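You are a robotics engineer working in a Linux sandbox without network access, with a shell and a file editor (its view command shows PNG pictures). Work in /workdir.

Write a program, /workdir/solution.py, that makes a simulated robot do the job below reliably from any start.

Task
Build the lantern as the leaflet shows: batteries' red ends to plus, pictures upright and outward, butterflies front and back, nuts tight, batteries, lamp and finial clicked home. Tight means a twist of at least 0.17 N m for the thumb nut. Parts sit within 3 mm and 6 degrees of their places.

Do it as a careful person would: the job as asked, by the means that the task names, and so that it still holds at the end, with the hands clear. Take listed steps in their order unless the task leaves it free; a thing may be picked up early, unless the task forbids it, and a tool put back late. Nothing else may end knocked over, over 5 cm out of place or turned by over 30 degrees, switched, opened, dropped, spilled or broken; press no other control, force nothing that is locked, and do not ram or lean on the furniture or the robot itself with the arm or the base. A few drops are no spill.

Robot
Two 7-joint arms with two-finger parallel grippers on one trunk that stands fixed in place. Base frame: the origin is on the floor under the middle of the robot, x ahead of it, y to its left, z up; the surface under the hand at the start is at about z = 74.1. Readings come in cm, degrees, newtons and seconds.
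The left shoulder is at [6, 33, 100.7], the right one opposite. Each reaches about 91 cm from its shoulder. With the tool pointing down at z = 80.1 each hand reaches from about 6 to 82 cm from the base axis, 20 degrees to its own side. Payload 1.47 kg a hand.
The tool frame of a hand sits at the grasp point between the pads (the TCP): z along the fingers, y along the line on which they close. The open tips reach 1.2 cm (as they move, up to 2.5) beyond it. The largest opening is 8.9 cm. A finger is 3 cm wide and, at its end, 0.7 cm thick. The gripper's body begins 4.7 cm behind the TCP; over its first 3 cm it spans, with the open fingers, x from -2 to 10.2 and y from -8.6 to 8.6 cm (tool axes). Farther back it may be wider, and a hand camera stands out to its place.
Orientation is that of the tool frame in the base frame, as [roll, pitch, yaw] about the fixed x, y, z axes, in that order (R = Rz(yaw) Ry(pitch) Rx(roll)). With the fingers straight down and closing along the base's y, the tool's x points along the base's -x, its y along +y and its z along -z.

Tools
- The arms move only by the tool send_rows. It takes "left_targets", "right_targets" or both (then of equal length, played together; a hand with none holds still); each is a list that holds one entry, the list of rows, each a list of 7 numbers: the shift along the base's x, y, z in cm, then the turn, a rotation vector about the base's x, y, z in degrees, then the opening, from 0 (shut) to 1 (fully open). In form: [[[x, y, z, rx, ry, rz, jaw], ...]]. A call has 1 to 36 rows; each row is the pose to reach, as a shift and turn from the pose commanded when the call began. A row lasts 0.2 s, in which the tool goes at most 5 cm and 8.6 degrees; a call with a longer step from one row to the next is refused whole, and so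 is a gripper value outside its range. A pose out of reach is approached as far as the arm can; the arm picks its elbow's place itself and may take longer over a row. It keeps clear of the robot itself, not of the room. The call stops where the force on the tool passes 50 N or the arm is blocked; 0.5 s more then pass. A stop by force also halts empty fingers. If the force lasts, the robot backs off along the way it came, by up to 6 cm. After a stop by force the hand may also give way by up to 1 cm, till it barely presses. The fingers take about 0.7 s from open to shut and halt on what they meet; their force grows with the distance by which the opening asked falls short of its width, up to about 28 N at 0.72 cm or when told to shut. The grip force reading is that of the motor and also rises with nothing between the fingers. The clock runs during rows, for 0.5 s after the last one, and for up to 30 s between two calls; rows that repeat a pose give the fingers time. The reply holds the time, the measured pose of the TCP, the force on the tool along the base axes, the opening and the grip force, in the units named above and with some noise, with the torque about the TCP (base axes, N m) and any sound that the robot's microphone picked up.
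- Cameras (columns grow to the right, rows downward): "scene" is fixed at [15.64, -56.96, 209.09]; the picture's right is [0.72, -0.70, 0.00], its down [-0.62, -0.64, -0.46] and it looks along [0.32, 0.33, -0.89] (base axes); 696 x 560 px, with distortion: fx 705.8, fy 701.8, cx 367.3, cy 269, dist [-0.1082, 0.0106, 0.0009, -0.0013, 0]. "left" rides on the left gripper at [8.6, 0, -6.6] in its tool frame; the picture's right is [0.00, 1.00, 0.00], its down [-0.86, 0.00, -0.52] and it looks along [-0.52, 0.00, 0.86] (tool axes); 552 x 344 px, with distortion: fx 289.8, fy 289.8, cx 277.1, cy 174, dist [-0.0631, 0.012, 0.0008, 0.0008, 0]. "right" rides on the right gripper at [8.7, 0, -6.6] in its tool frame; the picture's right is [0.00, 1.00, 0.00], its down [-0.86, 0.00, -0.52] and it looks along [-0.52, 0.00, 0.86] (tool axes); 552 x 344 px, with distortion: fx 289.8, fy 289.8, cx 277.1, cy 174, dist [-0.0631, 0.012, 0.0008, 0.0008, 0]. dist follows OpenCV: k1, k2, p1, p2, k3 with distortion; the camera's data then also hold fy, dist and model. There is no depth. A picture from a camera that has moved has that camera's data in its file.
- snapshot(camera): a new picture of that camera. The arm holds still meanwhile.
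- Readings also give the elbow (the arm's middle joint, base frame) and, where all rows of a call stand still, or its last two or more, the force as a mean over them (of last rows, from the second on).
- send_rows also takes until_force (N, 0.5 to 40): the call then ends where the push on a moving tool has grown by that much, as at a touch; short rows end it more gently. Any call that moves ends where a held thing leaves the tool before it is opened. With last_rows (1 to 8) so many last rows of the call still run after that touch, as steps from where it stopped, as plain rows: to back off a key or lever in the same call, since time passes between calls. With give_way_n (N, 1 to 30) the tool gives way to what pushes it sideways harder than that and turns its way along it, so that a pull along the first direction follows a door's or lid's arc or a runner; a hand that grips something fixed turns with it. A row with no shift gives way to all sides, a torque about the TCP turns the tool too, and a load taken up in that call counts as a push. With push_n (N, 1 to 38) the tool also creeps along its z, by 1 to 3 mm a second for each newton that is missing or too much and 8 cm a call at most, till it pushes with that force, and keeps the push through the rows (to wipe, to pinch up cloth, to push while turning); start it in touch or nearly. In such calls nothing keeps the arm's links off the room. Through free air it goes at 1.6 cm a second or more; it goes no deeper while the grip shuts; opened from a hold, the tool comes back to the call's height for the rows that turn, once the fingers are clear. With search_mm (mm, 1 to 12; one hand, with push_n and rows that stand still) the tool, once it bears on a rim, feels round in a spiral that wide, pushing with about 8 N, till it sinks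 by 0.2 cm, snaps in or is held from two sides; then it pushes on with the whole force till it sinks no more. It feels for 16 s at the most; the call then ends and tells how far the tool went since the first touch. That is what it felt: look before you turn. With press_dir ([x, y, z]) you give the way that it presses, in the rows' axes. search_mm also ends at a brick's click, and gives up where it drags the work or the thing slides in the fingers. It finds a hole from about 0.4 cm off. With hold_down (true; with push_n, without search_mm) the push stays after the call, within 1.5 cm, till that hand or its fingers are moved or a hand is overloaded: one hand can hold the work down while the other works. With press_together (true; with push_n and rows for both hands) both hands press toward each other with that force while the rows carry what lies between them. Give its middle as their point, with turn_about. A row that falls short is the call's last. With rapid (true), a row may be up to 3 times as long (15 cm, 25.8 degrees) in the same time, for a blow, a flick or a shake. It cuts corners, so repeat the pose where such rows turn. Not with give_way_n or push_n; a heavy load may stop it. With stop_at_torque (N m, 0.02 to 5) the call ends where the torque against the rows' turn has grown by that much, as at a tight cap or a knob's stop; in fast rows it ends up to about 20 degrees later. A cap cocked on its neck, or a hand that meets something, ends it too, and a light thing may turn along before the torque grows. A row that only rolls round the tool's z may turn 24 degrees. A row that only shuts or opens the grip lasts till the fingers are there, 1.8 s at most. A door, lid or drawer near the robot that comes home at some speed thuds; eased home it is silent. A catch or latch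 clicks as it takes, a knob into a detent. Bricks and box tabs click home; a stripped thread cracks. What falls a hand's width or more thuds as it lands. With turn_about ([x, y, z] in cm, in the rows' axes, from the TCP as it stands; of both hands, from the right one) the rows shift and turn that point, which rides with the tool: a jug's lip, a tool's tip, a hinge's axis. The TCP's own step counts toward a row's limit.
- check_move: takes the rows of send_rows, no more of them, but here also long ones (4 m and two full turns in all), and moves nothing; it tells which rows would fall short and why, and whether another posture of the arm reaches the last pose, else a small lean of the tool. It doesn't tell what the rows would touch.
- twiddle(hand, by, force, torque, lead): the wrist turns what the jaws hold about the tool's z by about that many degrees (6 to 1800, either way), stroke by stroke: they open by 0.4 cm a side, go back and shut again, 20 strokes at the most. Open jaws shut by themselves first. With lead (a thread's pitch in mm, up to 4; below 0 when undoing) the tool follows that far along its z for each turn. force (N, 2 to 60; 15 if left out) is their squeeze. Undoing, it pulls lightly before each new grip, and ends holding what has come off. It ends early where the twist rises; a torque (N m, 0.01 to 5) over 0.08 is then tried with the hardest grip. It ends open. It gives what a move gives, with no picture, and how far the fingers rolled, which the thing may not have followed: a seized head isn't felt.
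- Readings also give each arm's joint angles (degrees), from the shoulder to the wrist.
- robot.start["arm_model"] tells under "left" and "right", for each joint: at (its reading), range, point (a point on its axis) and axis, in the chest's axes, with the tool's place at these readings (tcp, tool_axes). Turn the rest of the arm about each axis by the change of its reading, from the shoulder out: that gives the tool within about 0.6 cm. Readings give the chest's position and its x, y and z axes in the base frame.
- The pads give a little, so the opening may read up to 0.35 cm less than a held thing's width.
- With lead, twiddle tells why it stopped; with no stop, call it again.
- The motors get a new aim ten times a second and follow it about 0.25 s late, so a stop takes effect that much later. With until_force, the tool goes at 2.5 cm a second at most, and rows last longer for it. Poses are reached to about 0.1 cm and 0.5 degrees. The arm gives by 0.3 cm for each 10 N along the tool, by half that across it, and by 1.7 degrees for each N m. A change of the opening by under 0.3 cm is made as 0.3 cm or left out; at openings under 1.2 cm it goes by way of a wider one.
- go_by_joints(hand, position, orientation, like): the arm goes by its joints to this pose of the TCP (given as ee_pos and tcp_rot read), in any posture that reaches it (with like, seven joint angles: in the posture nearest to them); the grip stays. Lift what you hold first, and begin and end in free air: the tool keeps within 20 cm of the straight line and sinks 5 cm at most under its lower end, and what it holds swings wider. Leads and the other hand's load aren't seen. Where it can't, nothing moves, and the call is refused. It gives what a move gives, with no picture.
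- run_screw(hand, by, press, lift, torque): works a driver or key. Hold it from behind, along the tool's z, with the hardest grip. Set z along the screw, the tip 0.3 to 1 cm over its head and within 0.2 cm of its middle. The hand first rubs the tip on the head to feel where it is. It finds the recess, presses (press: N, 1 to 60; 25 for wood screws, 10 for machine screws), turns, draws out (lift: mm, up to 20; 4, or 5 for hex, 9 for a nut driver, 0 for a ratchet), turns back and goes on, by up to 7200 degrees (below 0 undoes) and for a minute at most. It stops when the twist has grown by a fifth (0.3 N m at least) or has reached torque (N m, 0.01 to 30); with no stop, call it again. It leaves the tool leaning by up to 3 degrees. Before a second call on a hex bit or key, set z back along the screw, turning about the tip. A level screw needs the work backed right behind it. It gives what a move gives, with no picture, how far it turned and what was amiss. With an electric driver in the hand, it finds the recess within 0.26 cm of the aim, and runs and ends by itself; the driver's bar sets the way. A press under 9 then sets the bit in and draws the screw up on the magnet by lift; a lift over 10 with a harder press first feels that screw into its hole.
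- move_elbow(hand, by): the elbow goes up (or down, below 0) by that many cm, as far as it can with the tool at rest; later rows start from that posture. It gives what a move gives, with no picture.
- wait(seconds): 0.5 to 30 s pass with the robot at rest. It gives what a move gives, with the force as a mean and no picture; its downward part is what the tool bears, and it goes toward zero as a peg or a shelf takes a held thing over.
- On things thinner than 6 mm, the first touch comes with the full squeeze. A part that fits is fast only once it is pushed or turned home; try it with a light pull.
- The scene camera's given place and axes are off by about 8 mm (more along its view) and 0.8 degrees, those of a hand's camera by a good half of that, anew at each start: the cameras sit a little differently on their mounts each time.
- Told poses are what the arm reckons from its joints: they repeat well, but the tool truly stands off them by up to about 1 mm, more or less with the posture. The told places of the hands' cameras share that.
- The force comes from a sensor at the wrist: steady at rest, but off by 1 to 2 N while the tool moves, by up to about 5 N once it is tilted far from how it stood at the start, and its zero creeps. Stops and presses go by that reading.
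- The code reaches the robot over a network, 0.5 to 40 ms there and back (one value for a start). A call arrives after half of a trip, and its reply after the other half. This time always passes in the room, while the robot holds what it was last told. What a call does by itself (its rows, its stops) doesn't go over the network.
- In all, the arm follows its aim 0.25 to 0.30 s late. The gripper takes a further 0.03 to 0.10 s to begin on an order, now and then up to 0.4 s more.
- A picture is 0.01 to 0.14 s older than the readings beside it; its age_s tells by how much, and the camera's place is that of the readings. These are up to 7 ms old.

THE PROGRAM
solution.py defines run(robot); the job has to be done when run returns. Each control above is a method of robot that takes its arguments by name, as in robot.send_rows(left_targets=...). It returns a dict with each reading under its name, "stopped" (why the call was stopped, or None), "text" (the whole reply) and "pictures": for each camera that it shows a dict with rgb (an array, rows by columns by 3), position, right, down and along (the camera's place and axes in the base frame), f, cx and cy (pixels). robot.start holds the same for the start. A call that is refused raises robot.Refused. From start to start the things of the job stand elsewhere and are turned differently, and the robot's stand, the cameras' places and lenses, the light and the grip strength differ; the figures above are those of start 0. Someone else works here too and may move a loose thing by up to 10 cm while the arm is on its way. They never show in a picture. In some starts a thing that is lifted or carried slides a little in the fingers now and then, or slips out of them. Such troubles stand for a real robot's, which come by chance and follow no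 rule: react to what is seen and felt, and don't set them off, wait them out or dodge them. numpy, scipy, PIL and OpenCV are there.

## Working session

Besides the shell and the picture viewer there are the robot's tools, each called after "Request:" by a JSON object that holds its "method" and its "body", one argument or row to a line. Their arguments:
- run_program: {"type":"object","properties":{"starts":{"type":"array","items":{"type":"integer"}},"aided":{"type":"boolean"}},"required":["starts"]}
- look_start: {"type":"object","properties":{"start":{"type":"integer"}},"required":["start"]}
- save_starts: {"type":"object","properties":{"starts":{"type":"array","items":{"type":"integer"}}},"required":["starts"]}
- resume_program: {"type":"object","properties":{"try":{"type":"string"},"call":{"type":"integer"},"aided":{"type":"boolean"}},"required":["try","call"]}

Start 0 reads:
time_s: 0.0
left_ee_pos: [44.97, 10.99, 104.28]
left_tcp_rot: [180.0, 0.0, -179.9]
left_force: [0.0, 0.0, 0.0]
left_wrist_torque: [0.0, 0.0, 0.0]
left_opening: 8.88
left_grip_force: 0.2
left_joint angles: [35.7, -6.2, -6.0, 111.3, -0.6, 74.9, -150.0]
left_elbow: [7.99, 32.3, 130.41]
right_ee_pos: [41.98, -19.46, 105.37]
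right_tcp_rot: [-179.9, -0.1, -180.0]
right_force: [0.0, 0.0, 0.0]
right_wrist_torque: [0.0, 0.0, 0.0]
right_opening: 8.88
right_grip_force: 0.0
right_joint angles: [65.6, -23.9, -36.9, 120.8, -14.4, 79.2, -146.1]
right_elbow: [5.49, -41.61, 129.2]
chest position: [0.0, -0.0, 100.69]
chest axes: [[1.0, -0.0004, 0.0], [0.0004, 1.0, 0.0], [0.0, 0.0, 1.0]]
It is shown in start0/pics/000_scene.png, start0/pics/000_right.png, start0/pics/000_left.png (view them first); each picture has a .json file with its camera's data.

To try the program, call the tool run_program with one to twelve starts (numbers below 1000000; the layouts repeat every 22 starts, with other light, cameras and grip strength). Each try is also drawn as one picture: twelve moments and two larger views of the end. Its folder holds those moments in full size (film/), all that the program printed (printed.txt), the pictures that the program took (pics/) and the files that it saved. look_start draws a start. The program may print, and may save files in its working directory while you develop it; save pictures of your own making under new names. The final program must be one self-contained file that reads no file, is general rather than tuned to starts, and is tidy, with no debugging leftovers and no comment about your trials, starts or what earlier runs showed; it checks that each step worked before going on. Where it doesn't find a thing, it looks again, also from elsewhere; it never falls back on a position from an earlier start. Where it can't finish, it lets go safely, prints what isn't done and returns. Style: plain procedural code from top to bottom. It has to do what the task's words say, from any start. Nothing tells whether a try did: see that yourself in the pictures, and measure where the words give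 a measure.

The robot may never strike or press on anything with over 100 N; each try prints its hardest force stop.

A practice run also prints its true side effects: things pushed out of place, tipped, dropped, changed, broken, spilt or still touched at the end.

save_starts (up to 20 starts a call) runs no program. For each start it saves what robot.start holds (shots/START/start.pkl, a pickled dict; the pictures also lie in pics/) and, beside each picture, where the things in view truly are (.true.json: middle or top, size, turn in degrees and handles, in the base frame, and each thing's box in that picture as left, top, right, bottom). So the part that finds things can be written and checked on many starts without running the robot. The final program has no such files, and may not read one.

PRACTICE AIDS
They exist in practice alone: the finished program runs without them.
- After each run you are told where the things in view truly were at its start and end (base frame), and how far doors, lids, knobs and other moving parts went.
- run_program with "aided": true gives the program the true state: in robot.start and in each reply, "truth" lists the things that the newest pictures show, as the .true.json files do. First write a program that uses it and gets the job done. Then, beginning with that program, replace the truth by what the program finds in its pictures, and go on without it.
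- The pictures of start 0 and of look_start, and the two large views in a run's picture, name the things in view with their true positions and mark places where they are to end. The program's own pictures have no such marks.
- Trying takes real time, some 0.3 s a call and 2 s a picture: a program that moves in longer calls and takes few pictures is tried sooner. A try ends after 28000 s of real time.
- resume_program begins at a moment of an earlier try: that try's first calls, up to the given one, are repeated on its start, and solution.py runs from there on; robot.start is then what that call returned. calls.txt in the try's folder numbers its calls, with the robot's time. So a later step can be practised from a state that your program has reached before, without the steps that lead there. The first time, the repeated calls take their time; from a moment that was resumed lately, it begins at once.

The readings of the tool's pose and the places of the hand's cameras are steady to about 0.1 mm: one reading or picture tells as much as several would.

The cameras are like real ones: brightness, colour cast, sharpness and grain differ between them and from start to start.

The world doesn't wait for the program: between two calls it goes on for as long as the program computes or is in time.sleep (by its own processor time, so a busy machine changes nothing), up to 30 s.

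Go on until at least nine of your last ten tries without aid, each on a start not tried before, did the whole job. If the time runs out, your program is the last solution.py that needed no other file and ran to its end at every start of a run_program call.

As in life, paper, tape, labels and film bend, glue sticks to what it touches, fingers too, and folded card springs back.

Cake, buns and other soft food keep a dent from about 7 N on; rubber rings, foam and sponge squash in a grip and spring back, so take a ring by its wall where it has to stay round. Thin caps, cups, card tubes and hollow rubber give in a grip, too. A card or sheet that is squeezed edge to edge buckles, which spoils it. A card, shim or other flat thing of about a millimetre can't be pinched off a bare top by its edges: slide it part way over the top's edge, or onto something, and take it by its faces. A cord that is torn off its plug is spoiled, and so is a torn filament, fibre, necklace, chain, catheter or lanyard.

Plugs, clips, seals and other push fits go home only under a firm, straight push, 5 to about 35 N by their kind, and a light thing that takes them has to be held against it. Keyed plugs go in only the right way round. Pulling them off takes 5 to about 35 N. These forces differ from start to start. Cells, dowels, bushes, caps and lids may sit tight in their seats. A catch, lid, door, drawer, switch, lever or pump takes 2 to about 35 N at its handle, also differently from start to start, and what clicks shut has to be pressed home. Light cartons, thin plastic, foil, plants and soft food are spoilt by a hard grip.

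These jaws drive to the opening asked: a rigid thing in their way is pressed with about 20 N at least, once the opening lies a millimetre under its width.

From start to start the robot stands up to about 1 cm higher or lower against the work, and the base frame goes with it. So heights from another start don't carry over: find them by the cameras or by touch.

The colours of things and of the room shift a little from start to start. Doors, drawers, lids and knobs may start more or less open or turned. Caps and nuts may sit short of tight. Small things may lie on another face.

```bash
cd /workdir; ls -laR . | head -50; cat start0/pics/*.json; nproc; free -g; python3 -c "import cv2, numpy, scipy; print(cv2.__version__, numpy.__version__, scipy.__version__)"
```

```text
.:
total 16
drwxr-xr-x  4 agent agent 4096 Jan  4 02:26 .
drwxr-xr-x 22 root  root  4096 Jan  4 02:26 ..
drwxr-xr-x  2 agent agent 4096 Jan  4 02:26 pics
drwxr-xr-x  3 agent agent 4096 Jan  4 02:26 start0

./pics:
total 8
drwxr-xr-x 2 agent agent 4096 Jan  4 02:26 .
drwxr-xr-x 4 agent agent 4096 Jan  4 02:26 ..

./start0:
total 12
drwxr-xr-x 3 agent agent 4096 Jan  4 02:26 .
drwxr-xr-x 4 agent agent 4096 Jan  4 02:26 ..
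drwxr-xr-x 2 agent agent 4096 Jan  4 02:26 pics

./start0/pics:
total 1024
drwxr-xr-x 2 agent agent   4096 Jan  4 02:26 .
drwxr-xr-x 3 agent agent   4096 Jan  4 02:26 ..
-rw-r--r-- 1 agent agent    271 Jan  1  1970 000_left.json
-rw-r--r-- 1 agent agent 279159 Jan  1  1970 000_left.png
-rw-r--r-- 1 agent agent    273 Jan  1  1970 000_right.json
-rw-r--r-- 1 agent agent 259811 Jan  1  1970 000_right.png
-rw-r--r-- 1 agent agent    276 Jan  1  1970 000_scene.json
-rw-r--r-- 1 agent agent 482798 Jan  1  1970 000_scene.png
{"position": [36.17, 11.04, 110.83], "right": [-0.0001, 1.0, 0.0004], "down": [0.8567, -0.0001, 0.5159], "along": [0.5159, 0.0004, -0.8567], "f": 289.8, "cx": 277.1, "cy": 174.0, "fy": 289.8, "dist": [-0.0631, 0.012, 0.0008, 0.0008, 0], "model": "radial", "age_s": 0.113}{"position": [33.38, -19.46, 111.99], "right": [0.0017, 1.0, -0.0006], "down": [0.8571, -0.0011, 0.5152], "along": [0.5152, -0.0015, -0.8571], "f": 289.8, "cx": 277.1, "cy": 174.0, "fy": 289.8, "dist": [-0.0631, 0.012, 0.0008, 0.0008, 0], "model": "radial", "age_s": 0.094}{"position": [15.64, -56.96, 209.09], "right": [0.7184, -0.6956, 0.0], "down": [-0.6193, -0.6395, -0.4555], "along": [0.3169, 0.3272, -0.8902], "f": 705.8, "cx": 367.3, "cy": 269.0, "fy": 701.8, "dist": [-0.1082, 0.0106, 0.0009, -0.0013, 0], "model": "radial", "age_s": 0.125}2
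               total        used        free      shared  buff/cache   available
Mem:               3           0           3           0           0           3
Swap:              0           0           0
4.12.0 2.3.5 1.16.1
```

View /workdir/start0/pics/000_scene.png

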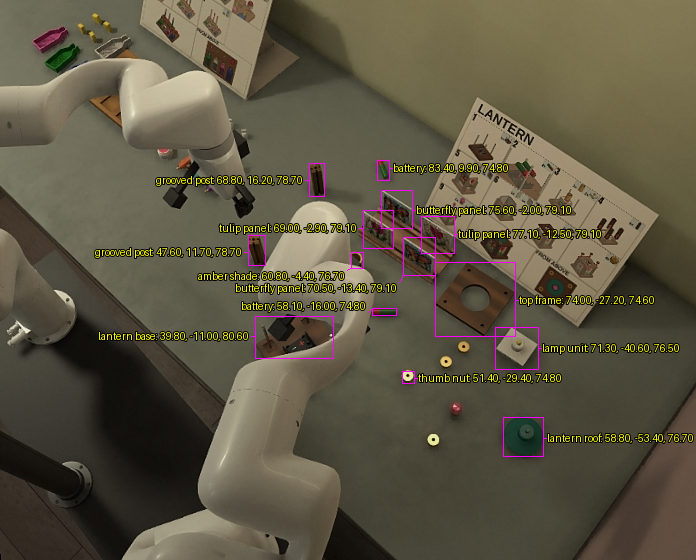

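View /workdir/start0/pics/000_right.png

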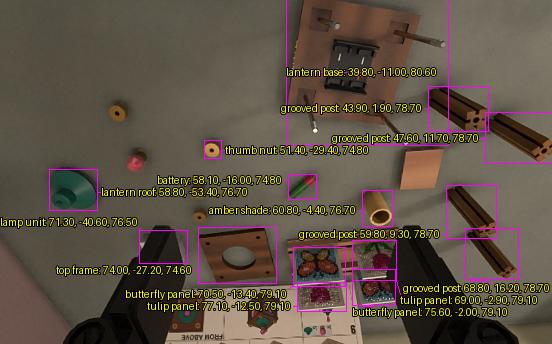

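View /workdir/start0/pics/000_left.png

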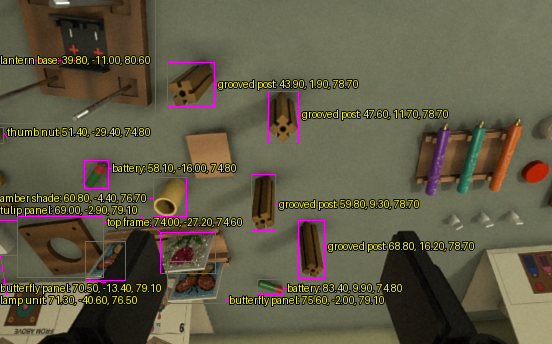

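Request:
{"method": "save_starts", "body": {
  "starts": [0,1,2,3,4,5,6,7,8,9,10,11,12,13,14,15,16,17,18,19]
}}

```text
shots/0: start.pkl, pics/000_scene.true.json, pics/000_right.true.json, pics/000_left.true.json
shots/1: start.pkl, pics/000_scene.true.json, pics/000_right.true.json, pics/000_left.true.json
shots/2: start.pkl, pics/000_scene.true.json, pics/000_right.true.json, pics/000_left.true.json
shots/3: start.pkl, pics/000_scene.true.json, pics/000_right.true.json, pics/000_left.true.json
shots/4: start.pkl, pics/000_scene.true.json, pics/000_right.true.json, pics/000_left.true.json
shots/5: start.pkl, pics/000_scene.true.json, pics/000_right.true.json, pics/000_left.true.json
shots/6: start.pkl, pics/000_scene.true.json, pics/000_right.true.json, pics/000_left.true.json
shots/7: start.pkl, pics/000_scene.true.json, pics/000_right.true.json, pics/000_left.true.json
shots/8: start.pkl, pics/000_scene.true.json, pics/000_right.true.json, pics/000_left.true.json
shots/9: start.pkl, pics/000_scene.true.json, pics/000_right.true.json, pics/000_left.true.json
shots/10: start.pkl, pics/000_scene.true.json, pics/000_right.true.json, pics/000_left.true.json
shots/11: start.pkl, pics/000_scene.true.json, pics/000_right.true.json, pics/000_left.true.json
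shots/12: start.pkl, pics/000_scene.true.json, pics/000_right.true.json, pics/000_left.true.json
shots/13: start.pkl, pics/000_scene.true.json, pics/000_right.true.json, pics/000_left.true.json
shots/14: start.pkl, pics/000_scene.true.json, pics/000_right.true.json, pics/000_left.true.json
shots/15: start.pkl, pics/000_scene.true.json, pics/000_right.true.json, pics/000_left.true.json
shots/16: start.pkl, pics/000_scene.true.json, pics/000_right.true.json, pics/000_left.true.json
shots/17: start.pkl, pics/000_scene.true.json, pics/000_right.true.json, pics/000_left.true.json
shots/18: start.pkl, pics/000_scene.true.json, pics/000_right.true.json, pics/000_left.true.json
shots/19: start.pkl, pics/000_scene.true.json, pics/000_right.true.json, pics/000_left.true.json
```

Request:
{"method": "look_start", "body": {
  "start": 1
}}

```text
time_s: 0.0
left_ee_pos: [41.15, 21.22, 108.55]
left_tcp_rot: [179.9, 0.0, -180.0]
left_force: [0.0, 0.0, 0.0]
left_wrist_torque: [0.0, 0.0, 0.0]
left_opening: 8.89
left_grip_force: 0.0
left_joint angles: [91.8, -41.0, -50.2, 116.1, -30.3, 92.6, -131.8]
left_elbow: [10.61, 49.51, 124.99]
right_ee_pos: [37.97, -9.93, 109.11]
right_tcp_rot: [180.0, 0.0, 179.8]
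right_force: [0.0, 0.0, 0.0]
right_wrist_torque: [0.0, 0.0, 0.0]
right_opening: 8.89
right_grip_force: 0.1
right_joint angles: [48.1, -16.4, -10.3, 113.2, -2.9, 83.1, -141.2]
right_elbow: [4.5, -36.1, 130.3]
chest position: [-0.01, 0.0, 100.72]
chest axes: [[1.0, -0.0003, 0.0], [0.0003, 1.0, 0.0], [0.0, 0.0, 1.0]]
pictures: runs/002_start1/pics/000_scene.png, runs/002_start1/pics/000_right.png, runs/002_start1/pics/000_left.png
```

```bash
cd /workdir; ls -R shots/0; for c in scene right left; do echo $c; cat shots/0/pics/000_$c.true.json; echo; done; python3 -c "
import pickle
d=pickle.load(open('shots/0/start.pkl','rb'))
for k,v in d.items():
    if k=='pictures':
        for c,p in v.items(): print(c,{a:(b if a!='rgb' else b.shape) for a,b in p.items()})
    else: print(k,repr(v))
"
```

```text
shots/0:
pics
start.pkl

shots/0/pics:
000_left.json
000_left.png
000_left.true.json
000_right.json
000_right.png
000_right.true.json
000_scene.json
000_scene.png
000_scene.true.json
scene
{"time_s": 0.0, "things": [{"name": "lantern base", "centre": [39.8, -11.0, 80.6], "size": [13.6, 13.6, 12.8], "yaw": -8.0, "tilt": 0, "foot_top_z": [74.1, 87.0], "box": [255, 316, 333, 358]}, {"name": "amber shade", "centre": [60.8, -4.4, 76.7], "size": [3.2, 3.2, 5.2], "yaw": 40.0, "tilt": 0, "foot_top_z": [74.1, 79.3], "box": [351, 252, 363, 268]}, {"name": "grooved post", "centre": [47.6, 11.7, 78.7], "size": [2.2, 2.2, 9.2], "yaw": -132.0, "tilt": 0, "foot_top_z": [74.1, 83.3], "box": [248, 235, 265, 265]}, {"name": "grooved post", "centre": [43.9, 1.9, 78.7], "size": [2.2, 2.2, 9.2], "yaw": -79.0, "tilt": 0, "foot_top_z": [74.1, 83.3]}, {"name": "grooved post", "centre": [68.8, 16.2, 78.7], "size": [2.2, 2.2, 9.2], "yaw": -118.0, "tilt": 0, "foot_top_z": [74.1, 83.3], "box": [309, 163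, 324, 196]}, {"name": "grooved post", "centre": [59.8, 9.3, 78.7], "size": [2.2, 2.2, 9.2], "yaw": -66.0, "tilt": 0, "foot_top_z": [74.1, 83.3]}, {"name": "butterfly panel", "centre": [70.5, -13.4, 79.1], "size": [7.8, 0.4, 8.7], "yaw": -82.0, "tilt": 2, "foot_top_z": [74.7, 83.5], "box": [403, 237, 435, 275]}, {"name": "tulip panel", "centre": [69.0, -2.9, 79.1], "size": [7.8, 0.4, 8.7], "yaw": -82.0, "tilt": 2, "foot_top_z": [74.7, 83.5], "box": [363, 210, 393, 248]}, {"name": "butterfly panel", "centre": [75.6, -2.0, 79.1], "size": [7.8, 0.4, 8.7], "yaw": -82.0, "tilt": 2, "foot_top_z": [74.7, 83.5], "box": [381, 190, 412, 228]}, {"name": "tulip panel", "centre": [77.1, -12.5, 79.1], "size": [7.8, 0.4, 8.7], "yaw": -82.0, "tilt": 2, "foot_top_z": [74.7, 83.5], "box": [421, 216, 454, 253]}, {"name": "top frame", "centre": [74.0, -27.2, 74.6], "size": [12.0, 12.0, 1.0], "yaw": -81.0, "tilt": 0, "foot_top_z": [74.1, 75.1], "box": [435, 262, 515, 336]}, {"name": "lantern roof", "centre": [58.8, -53.4, 76.7], "size": [7.6, 7.6, 5.0], "yaw": -139.0, "tilt": 0, "foot_top_z": [74.1, 79.2], "box": [503, 417, 543, 456]}, {"name": "battery", "centre": [83.4, 9.9, 74.8], "size": [5.0, 1.4, 1.4], "yaw": 63.0, "tilt": 0, "foot_top_z": [74.1, 75.5], "box": [377, 160, 389, 180]}, {"name": "battery", "centre": [58.1, -16.0, 74.8], "size": [5.0, 1.4, 1.4], "yaw": 137.0, "tilt": 0, "foot_top_z": [74.1, 75.5], "box": [372, 308, 396, 315]}, {"name": "lamp unit", "centre": [71.3, -40.6, 76.5], "size": [6.3, 5.8, 4.8], "yaw": 99.0, "tilt": 0, "foot_top_z": [74.1, 78.9], "box": [495, 327, 538, 369]}, {"name": "thumb nut", "centre": [51.4, -29.4, 74.8], "size": [2.3, 2.3, 1.4], "yaw": -73.0, "tilt": 0, "foot_top_z": [74.1, 75.5], "box": [402, 371, 414, 383]}]}
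right
{"time_s": 0.0, "things": [{"name": "lantern base", "centre": [39.8, -11.0, 80.6], "size": [13.6, 13.6, 12.8], "yaw": -8.0, "tilt": 0, "foot_top_z": [74.1, 87.0], "box": [286, -5, 448, 145]}, {"name": "amber shade", "centre": [60.8, -4.4, 76.7], "size": [3.2, 3.2, 5.2], "yaw": 40.0, "tilt": 0, "foot_top_z": [74.1, 79.3], "box": [362, 190, 392, 226]}, {"name": "grooved post", "centre": [47.6, 11.7, 78.7], "size": [2.2, 2.2, 9.2], "yaw": -132.0, "tilt": 0, "foot_top_z": [74.1, 83.3], "box": [485, 112, 556, 163]}, {"name": "grooved post", "centre": [43.9, 1.9, 78.7], "size": [2.2, 2.2, 9.2], "yaw": -79.0, "tilt": 0, "foot_top_z": [74.1, 83.3], "box": [428, 86, 488, 131]}, {"name": "grooved post", "centre": [68.8, 16.2, 78.7], "size": [2.2, 2.2, 9.2], "yaw": -118.0, "tilt": 0, "foot_top_z": [74.1, 83.3], "box": [465, 228, 518, 279]}, {"name": "grooved post", "centre": [59.8, 9.3, 78.7], "size": [2.2, 2.2, 9.2], "yaw": -66.0, "tilt": 0, "foot_top_z": [74.1, 83.3], "box": [446, 185, 496, 238]}, {"name": "butterfly panel", "centre": [70.5, -13.4, 79.1], "size": [7.8, 0.4, 8.7], "yaw": -82.0, "tilt": 2, "foot_top_z": [74.7, 83.5], "box": [293, 247, 345, 286]}, {"name": "tulip panel", "centre": [69.0, -2.9, 79.1], "size": [7.8, 0.4, 8.7], "yaw": -82.0, "tilt": 2, "foot_top_z": [74.7, 83.5], "box": [352, 240, 396, 280]}, {"name": "butterfly panel", "centre": [75.6, -2.0, 79.1], "size": [7.8, 0.4, 8.7], "yaw": -82.0, "tilt": 2, "foot_top_z": [74.7, 83.5], "box": [352, 269, 395, 305]}, {"name": "tulip panel", "centre": [77.1, -12.5, 79.1], "size": [7.8, 0.4, 8.7], "yaw": -82.0, "tilt": 2, "foot_top_z": [74.7, 83.5], "box": [297, 282, 346, 311]}, {"name": "top frame", "centre": [74.0, -27.2, 74.6], "size": [12.0, 12.0, 1.0], "yaw": -81.0, "tilt": 0, "foot_top_z": [74.1, 75.1],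 "box": [198, 227, 276, 283]}, {"name": "lantern roof", "centre": [58.8, -53.4, 76.7], "size": [7.6, 7.6, 5.0], "yaw": -139.0, "tilt": 0, "foot_top_z": [74.1, 79.2], "box": [49, 169, 97, 210]}, {"name": "battery", "centre": [83.4, 9.9, 74.8], "size": [5.0, 1.4, 1.4], "yaw": 63.0, "tilt": 0, "foot_top_z": [74.1, 75.5]}, {"name": "battery", "centre": [58.1, -16.0, 74.8], "size": [5.0, 1.4, 1.4], "yaw": 137.0, "tilt": 0, "foot_top_z": [74.1, 75.5], "box": [288, 174, 316, 199]}, {"name": "lamp unit", "centre": [71.3, -40.6, 76.5], "size": [6.3, 5.8, 4.8], "yaw": 99.0, "tilt": 0, "foot_top_z": [74.1, 78.9], "box": [139, 230, 187, 263]}, {"name": "thumb nut", "centre": [51.4, -29.4, 74.8], "size": [2.3, 2.3, 1.4], "yaw": -73.0, "tilt": 0, "foot_top_z": [74.1, 75.5], "box": [204, 140, 221, 158]}]}
left
{"time_s": 0.0, "things": [{"name": "lantern base", "centre": [39.8, -11.0, 80.6], "size": [13.6, 13.6, 12.8], "yaw": -8.0, "tilt": 0, "foot_top_z": [74.1, 87.0], "box": [-5, -7, 155, 123]}, {"name": "amber shade", "centre": [60.8, -4.4, 76.7], "size": [3.2, 3.2, 5.2], "yaw": 40.0, "tilt": 0, "foot_top_z": [74.1, 79.3], "box": [153, 177, 186, 216]}, {"name": "grooved post", "centre": [47.6, 11.7, 78.7], "size": [2.2, 2.2, 9.2], "yaw": -132.0, "tilt": 0, "foot_top_z": [74.1, 83.3], "box": [268, 91, 298, 143]}, {"name": "grooved post", "centre": [43.9, 1.9, 78.7], "size": [2.2, 2.2, 9.2], "yaw": -79.0, "tilt": 0, "foot_top_z": [74.1, 83.3], "box": [167, 62, 214, 106]}, {"name": "grooved post", "centre": [68.8, 16.2, 78.7], "size": [2.2, 2.2, 9.2], "yaw": -118.0, "tilt": 0, "foot_top_z": [74.1, 83.3], "box": [298, 220, 324, 278]}, {"name": "grooved post", "centre": [59.8, 9.3, 78.7], "size": [2.2, 2.2, 9.2], "yaw": -66.0, "tilt": 0, "foot_top_z": [74.1, 83.3], "box": [251, 174, 275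, 230]}, {"name": "butterfly panel", "centre": [70.5, -13.4, 79.1], "size": [7.8, 0.4, 8.7], "yaw": -82.0, "tilt": 2, "foot_top_z": [74.7, 83.5], "box": [85, 241, 125, 280]}, {"name": "tulip panel", "centre": [69.0, -2.9, 79.1], "size": [7.8, 0.4, 8.7], "yaw": -82.0, "tilt": 2, "foot_top_z": [74.7, 83.5], "box": [160, 232, 215, 273]}, {"name": "butterfly panel", "centre": [75.6, -2.0, 79.1], "size": [7.8, 0.4, 8.7], "yaw": -82.0, "tilt": 2, "foot_top_z": [74.7, 83.5], "box": [167, 261, 225, 303]}, {"name": "tulip panel", "centre": [77.1, -12.5, 79.1], "size": [7.8, 0.4, 8.7], "yaw": -82.0, "tilt": 2, "foot_top_z": [74.7, 83.5]}, {"name": "top frame", "centre": [74.0, -27.2, 74.6], "size": [12.0, 12.0, 1.0], "yaw": -81.0, "tilt": 0, "foot_top_z": [74.1, 75.1], "box": [17, 216, 103, 277]}, {"name": "lantern roof", "centre": [58.8, -53.4, 76.7], "size": [7.6, 7.6, 5.0], "yaw": -139.0, "tilt": 0, "foot_top_z": [74.1, 79.2]}, {"name": "battery", "centre": [83.4, 9.9, 74.8], "size": [5.0, 1.4, 1.4], "yaw": 63.0, "tilt": 0, "foot_top_z": [74.1, 75.5], "box": [257, 279, 283, 294]}, {"name": "battery", "centre": [58.1, -16.0, 74.8], "size": [5.0, 1.4, 1.4], "yaw": 137.0, "tilt": 0, "foot_top_z": [74.1, 75.5], "box": [84, 160, 108, 188]}, {"name": "lamp unit", "centre": [71.3, -40.6, 76.5], "size": [6.3, 5.8, 4.8], "yaw": 99.0, "tilt": 0, "foot_top_z": [74.1, 78.9], "box": [-5, 220, 17, 255]}, {"name": "thumb nut", "centre": [51.4, -29.4, 74.8], "size": [2.3, 2.3, 1.4], "yaw": -73.0, "tilt": 0, "foot_top_z": [74.1, 75.5], "box": [-5, 127, 3, 143]}]}
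stopped None
text 'time_s: 0.0\nleft_ee_pos: [44.97, 10.99, 104.28]\nleft_tcp_rot: [180.0, 0.0, -179.9]\nleft_force: [0.0, 0.0, 0.0]\nleft_wrist_torque: [0.0, 0.0, 0.0]\nleft_opening: 8.88\nleft_grip_force: 0.2\nleft_joint angles: [35.7, -6.2, -6.0, 111.3, -0.6, 74.9, -150.0]\nleft_elbow: [7.99, 32.3, 130.41]\nright_ee_pos: [41.98, -19.46, 105.37]\nright_tcp_rot: [-179.9, -0.1, -180.0]\nright_force: [0.0, 0.0, 0.0]\nright_wrist_torque: [0.0, 0.0, 0.0]\nright_opening: 8.88\nright_grip_force: 0.0\nright_joint angles: [65.6, -23.9, -36.9, 120.8, -14.4, 79.2, -146.1]\nright_elbow: [5.49, -41.61, 129.2]\nchest position: [0.0, -0.0, 100.69]\nchest axes: [[1.0, -0.0004, 0.0], [0.0004, 1.0, 0.0], [0.0, 0.0, 1.0]]'
time_s 0.0
left_ee_pos [44.97, 10.99, 104.28]
left_tcp_rot [180.0, 0.0, -179.9]
left_force [0.0, 0.0, 0.0]
left_wrist_torque [0.0, 0.0, 0.0]
left_opening 8.88
left_grip_force 0.2
left_joint angles [35.7, -6.2, -6.0, 111.3, -0.6, 74.9, -150.0]
left_elbow [7.99, 32.3, 130.41]
right_ee_pos [41.98, -19.46, 105.37]
right_tcp_rot [-179.9, -0.1, -180.0]
right_force [0.0, 0.0, 0.0]
right_wrist_torque [0.0, 0.0, 0.0]
right_opening 8.88
right_grip_force 0.0
right_joint angles [65.6, -23.9, -36.9, 120.8, -14.4, 79.2, -146.1]
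right_elbow [5.49, -41.61, 129.2]
chest position [0.0, -0.0, 100.69]
chest axes [[1.0, -0.0004, 0.0], [0.0004, 1.0, 0.0], [0.0, 0.0, 1.0]]
scene {'position': array([ 15.64, -56.96, 209.09]), 'right': array([ 0.7184, -0.6956,  0.    ]), 'down': array([-0.6193, -0.6395, -0.4555]), 'along': array([ 0.3169,  0.3272, -0.8902]), 'f': 705.8, 'cx': 367.3, 'cy': 269.0, 'fy': 701.8, 'dist': array([-0.1082,  0.0106,  0.0009, -0.0013,  0.    ]), 'model': 'radial', 'age_s': 0.125, 'rgb': (560, 696, 3)}
right {'position': array([ 33.38, -19.46, 111.99]), 'right': array([ 1.7e-03,  1.0e+00, -6.0e-04]), 'down': array([ 0.8571, -0.0011,  0.5152]), 'along': array([ 0.5152, -0.0015, -0.8571]), 'f': 289.8, 'cx': 277.1, 'cy': 174.0, 'fy': 289.8, 'dist': array([-0.0631,  0.012 ,  0.0008,  0.0008,  0.    ]), 'model': 'radial', 'age_s': 0.094, 'rgb': (344, 552, 3)}
left {'position': array([ 36.17,  11.04, 110.83]), 'right': array([-1.e-04,  1.e+00,  4.e-04]), 'down': array([ 8.567e-01, -1.000e-04,  5.159e-01]), 'along': array([ 5.159e-01,  4.000e-04, -8.567e-01]), 'f': 289.8, 'cx': 277.1, 'cy': 174.0, 'fy': 289.8, 'dist': array([-0.0631,  0.012 ,  0.0008,  0.0008,  0.    ]), 'model': 'radial', 'age_s': 0.113, 'rgb': (344, 552, 3)}
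arm_model {'left': {'at': [35.74, -6.23, -5.98, 111.3, -0.62, 74.91, -149.96], 'range': [[-175.0, 175.0], [-116.0, 118.0], [-175.0, 175.0], [-3.0, 181.0], [-175.0, 175.0], [-95.0, 178.0], [-175.0, 175.0]], 'point': [[6.0, 33.0, 0.0], [6.0, 33.0, 0.0], [3.42, 34.86, 29.13], [7.95, 32.27, 29.69], [38.39, 14.82, 28.25], [38.39, 14.82, 28.25], [44.97, 11.02, 18.55]], 'axis': [[0.0, 0.0, -1.0], [0.5841, 0.8117, 0.0], [0.0881, -0.0634, -0.9941], [0.4969, 0.8677, -0.0113], [-0.8363, 0.4823, 0.2607], [0.4994, 0.8664, -0.0009], [0.0007, 0.0006, 1.0]], 'slides': [False, False, False, False, False, False, False], 'tcp': [44.96, 11.01, 3.57], 'tool_axes': [[-1.0, -0.0014, 0.0007], [-0.0014, 1.0, -0.0006], [-0.0007, -0.0006, -1.0]]}, 'right': {'at': [65.6, -23.9, -36.89, 120.82, -14.37, 79.15, -146.07], 'range': [[-175.0, 175.0], [-116.0, 118.0], [-175.0, 175.0], [-3.0, 181.0], [-175.0, 175.0], [-95.0, 178.0], [-175.0, 175.0]], 'point': [[6.0, -33.0, 0.0], [6.0, -33.0, 0.0], [1.1, -43.81, 26.79], [5.55, -41.61, 28.49], [35.71, -23.65, 29.35], [35.71, -23.65, 29.35], [42.0, -19.42, 19.63]], 'axis': [[0.0, 0.0, 1.0], [-0.9107, 0.4131, 0.0], [-0.1673, -0.3689, 0.9143], [-0.5016, 0.8302, 0.2432], [0.8147, 0.5479, -0.1901], [-0.5582, 0.8297, -0.0005], [-0.0013, -0.0015, -1.0]], 'slides': [False, False, False, False, False, False, False], 'tcp': [41.98, -19.44, 4.65], 'tool_axes': [[-1.0, 0.0001, 0.0013], [0.0001, 1.0, -0.0015], [-0.0013, -0.0015, -1.0]]}}
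```

View /workdir/runs/002_start1/pics/000_scene.png

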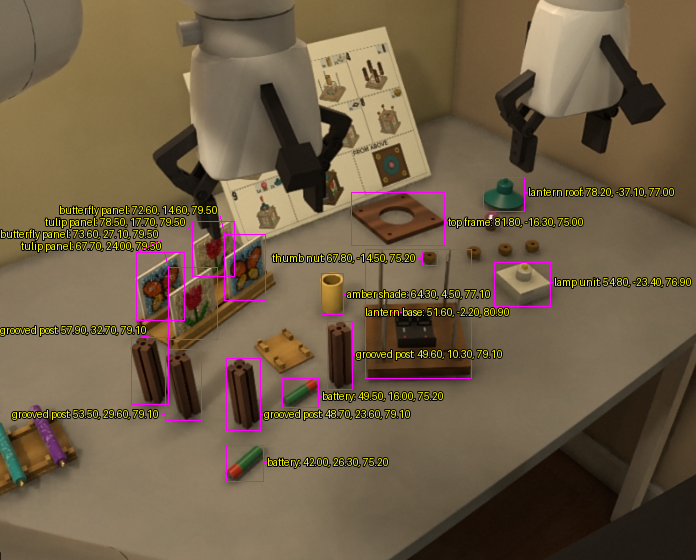

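Request:
{"method": "save_starts", "body": {
  "starts": [20,21,22,23,24,25,26,27,28,29,30,31,32,33,34,35,36,37,38,39]
}}

```text
shots/20: start.pkl, pics/000_scene.true.json, pics/000_right.true.json, pics/000_left.true.json
shots/21: start.pkl, pics/000_scene.true.json, pics/000_right.true.json, pics/000_left.true.json
shots/22: start.pkl, pics/000_scene.true.json, pics/000_right.true.json, pics/000_left.true.json
shots/23: start.pkl, pics/000_scene.true.json, pics/000_right.true.json, pics/000_left.true.json
shots/24: start.pkl, pics/000_scene.true.json, pics/000_right.true.json, pics/000_left.true.json
shots/25: start.pkl, pics/000_scene.true.json, pics/000_right.true.json, pics/000_left.true.json
shots/26: start.pkl, pics/000_scene.true.json, pics/000_right.true.json, pics/000_left.true.json
shots/27: start.pkl, pics/000_scene.true.json, pics/000_right.true.json, pics/000_left.true.json
shots/28: start.pkl, pics/000_scene.true.json, pics/000_right.true.json, pics/000_left.true.json
shots/29: start.pkl, pics/000_scene.true.json, pics/000_right.true.json, pics/000_left.true.json
shots/30: start.pkl, pics/000_scene.true.json, pics/000_right.true.json, pics/000_left.true.json
shots/31: start.pkl, pics/000_scene.true.json, pics/000_right.true.json, pics/000_left.true.json
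shots/32: start.pkl, pics/000_scene.true.json, pics/000_right.true.json, pics/000_left.true.json
shots/33: start.pkl, pics/000_scene.true.json, pics/000_right.true.json, pics/000_left.true.json
shots/34: start.pkl, pics/000_scene.true.json, pics/000_right.true.json, pics/000_left.true.json
shots/35: start.pkl, pics/000_scene.true.json, pics/000_right.true.json, pics/000_left.true.json
shots/36: start.pkl, pics/000_scene.true.json, pics/000_right.true.json, pics/000_left.true.json
shots/37: start.pkl, pics/000_scene.true.json, pics/000_right.true.json, pics/000_left.true.json
shots/38: start.pkl, pics/000_scene.true.json, pics/000_right.true.json, pics/000_left.true.json
shots/39: start.pkl, pics/000_scene.true.json, pics/000_right.true.json, pics/000_left.true.json
```

```bash
cd /workdir; mkdir -p dev view; cat > dev/mont.py <<'E'
import pickle,cv2,numpy as np,json
for g in range(4):
    ims=[]
    for s in range(g*6,g*6+6):
        d=pickle.load(open(f'shots/{s}/start.pkl','rb'))
        im=d['pictures']['scene']['rgb'][:,:,::-1].copy()
        print(s,im.shape,d['pictures']['scene']['position'],d['pictures']['scene']['f'],d['pictures']['left']['rgb'].shape,d['pictures']['left']['f'],d['pictures']['right']['rgb'].shape,d['pictures']['right']['f'],d['left_ee_pos'],d['right_ee_pos'],d['chest position'])
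        im=cv2.resize(im,(696,560))
        cv2.putText(im,str(s),(10,30),0,1,(0,255,255),2)
        ims.append(im)
    cv2.imwrite(f'view/m{g}.png',np.vstack([np.hstack(ims[:3]),np.hstack(ims[3:])]))
E
python3 dev/mont.py
```

```text
0 (560, 696, 3) [ 15.64 -56.96 209.09] 705.8 (344, 552, 3) 289.8 (344, 552, 3) 289.8 [44.97, 10.99, 104.28] [41.98, -19.46, 105.37] [0.0, -0.0, 100.69]
1 (560, 696, 3) [ -9.99  37.78 139.67] 704.4 (344, 552, 3) 289.8 (344, 552, 3) 289.8 [41.15, 21.22, 108.55] [37.97, -9.93, 109.11] [-0.01, 0.0, 100.72]
2 (560, 696, 3) [ 42.38 -53.6  164.04] 536.3 (344, 552, 3) 289.8 (344, 552, 3) 289.8 [45.64, 27.65, 100.01] [43.39, -16.07, 100.61] [-0.0, 0.0, 100.69]
3 (560, 696, 3) [ 34.47 -28.98 175.88] 543.0 (344, 552, 3) 289.8 (344, 552, 3) 289.8 [38.46, 25.76, 108.38] [43.72, -15.13, 104.16] [0.01, -0.01, 100.69]
4 (560, 696, 3) [ 39.97  53.72 161.73] 608.8 (344, 552, 3) 289.8 (344, 552, 3) 289.8 [44.15, 30.08, 101.68] [43.16, -16.9, 105.76] [-0.01, 0.01, 100.71]
5 (560, 696, 3) [ 26.13 -17.2  176.6 ] 694.8 (344, 552, 3) 289.8 (344, 552, 3) 289.8 [44.41, 13.12, 106.11] [54.22, -32.23, 98.43] [-0.0, -0.0, 100.71]
6 (560, 696, 3) [ 38.82  10.58 179.74] 652.9 (344, 552, 3) 289.8 (344, 552, 3) 289.8 [52.19, 9.6, 100.53] [44.61, -23.08, 98.3] [-0.01, -0.01, 100.69]
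7 (560, 696, 3) [ 10.51  45.62 157.57] 640.4 (344, 552, 3) 289.8 (344, 552, 3) 289.8 [46.58, 32.29, 97.94] [45.71, -7.21, 97.66] [-0.0, -0.01, 100.7]
8 (560, 696, 3) [ 15.01  65.22 141.92] 705.8 (344, 552, 3) 289.8 (344, 552, 3) 289.8 [37.41, 11.6, 106.76] [40.24, -23.04, 104.24] [0.0, -0.01, 100.69]
9 (560, 696, 3) [ 16.54 -37.37 213.1 ] 696.2 (344, 552, 3) 289.8 (344, 552, 3) 289.8 [43.21, 30.63, 105.47] [45.86, -6.13, 101.03] [-0.01, -0.0, 100.69]
10 (560, 696, 3) [ 41.38  -4.21 181.68] 547.0 (344, 552, 3) 289.8 (344, 552, 3) 289.8 [37.38, 27.33, 107.99] [44.53, -12.56, 100.84] [0.01, 0.01, 100.69]
11 (560, 696, 3) [ 21.63  86.08 167.68] 705.8 (344, 552, 3) 289.8 (344, 552, 3) 289.8 [40.37, 22.6, 109.09] [45.02, -10.8, 98.71] [-0.01, -0.01, 100.7]
12 (560, 696, 3) [ 34.06  50.05 141.93] 606.9 (344, 552, 3) 289.8 (344, 552, 3) 289.8 [46.06, 4.12, 101.85] [46.17, -43.75, 107.1] [-0.0, -0.0, 100.72]
13 (560, 696, 3) [  9.62  53.16 109.62] 705.8 (344, 552, 3) 289.8 (344, 552, 3) 289.8 [44.0, 14.33, 104.12] [41.41, -20.71, 101.87] [-0.01, 0.01, 100.69]
14 (560, 696, 3) [ 22.5   42.34 169.68] 638.9 (344, 552, 3) 289.8 (344, 552, 3) 289.8 [42.8, 17.62, 101.11] [53.75, -25.67, 97.86] [0.01, 0.0, 100.7]
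15 (560, 696, 3) [ 13.56  96.31 151.95] 705.8 (344, 552, 3) 289.8 (344, 552, 3) 289.8 [42.46, 28.23, 102.86] [44.97, -11.04, 104.44] [0.01, -0.0, 100.73]
16 (560, 696, 3) [ 39.33 -15.5  179.51] 587.4 (344, 552, 3) 289.8 (344, 552, 3) 289.8 [43.85, 14.75, 101.19] [36.13, -15.14, 108.2] [-0.01, -0.01, 100.7]
17 (560, 696, 3) [ 28.15  63.57 192.13] 705.8 (344, 552, 3) 289.8 (344, 552, 3) 289.8 [42.14, 19.08, 105.22] [37.18, -12.32, 107.0] [-0.0, -0.02, 100.72]
18 (560, 696, 3) [ 33.04   6.7  181.02] 596.1 (344, 552, 3) 289.8 (344, 552, 3) 289.8 [46.63, 26.01, 102.87] [42.78, -17.76, 99.96] [0.0, 0.01, 100.7]
19 (560, 696, 3) [ 39.1   80.92 118.74] 705.8 (344, 552, 3) 289.8 (344, 552, 3) 289.8 [46.81, 18.13, 101.91] [41.09, -21.31, 107.8] [-0.01, -0.0, 100.7]
20 (560, 696, 3) [ 36.58  55.13 155.09] 634.3 (344, 552, 3) 289.8 (344, 552, 3) 289.8 [39.55, 24.08, 106.19] [43.1, -16.85, 100.67] [0.01, 0.01, 100.7]
21 (560, 696, 3) [ 21.04  67.31 197.26] 705.8 (344, 552, 3) 289.8 (344, 552, 3) 289.8 [40.89, 21.76, 108.13] [42.95, -17.15, 100.86] [-0.0, -0.0, 100.71]
22 (560, 696, 3) [  3.98  78.45 154.9 ] 705.8 (344, 552, 3) 289.8 (344, 552, 3) 289.8 [37.79, 10.31, 108.19] [40.93, -21.59, 102.89] [-0.0, -0.02, 100.68]
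23 (560, 696, 3) [ -3.63  37.33 147.84] 626.5 (344, 552, 3) 289.8 (344, 552, 3) 289.8 [47.23, 24.92, 101.9] [44.42, -12.96, 104.22] [-0.02, 0.01, 100.7]
```

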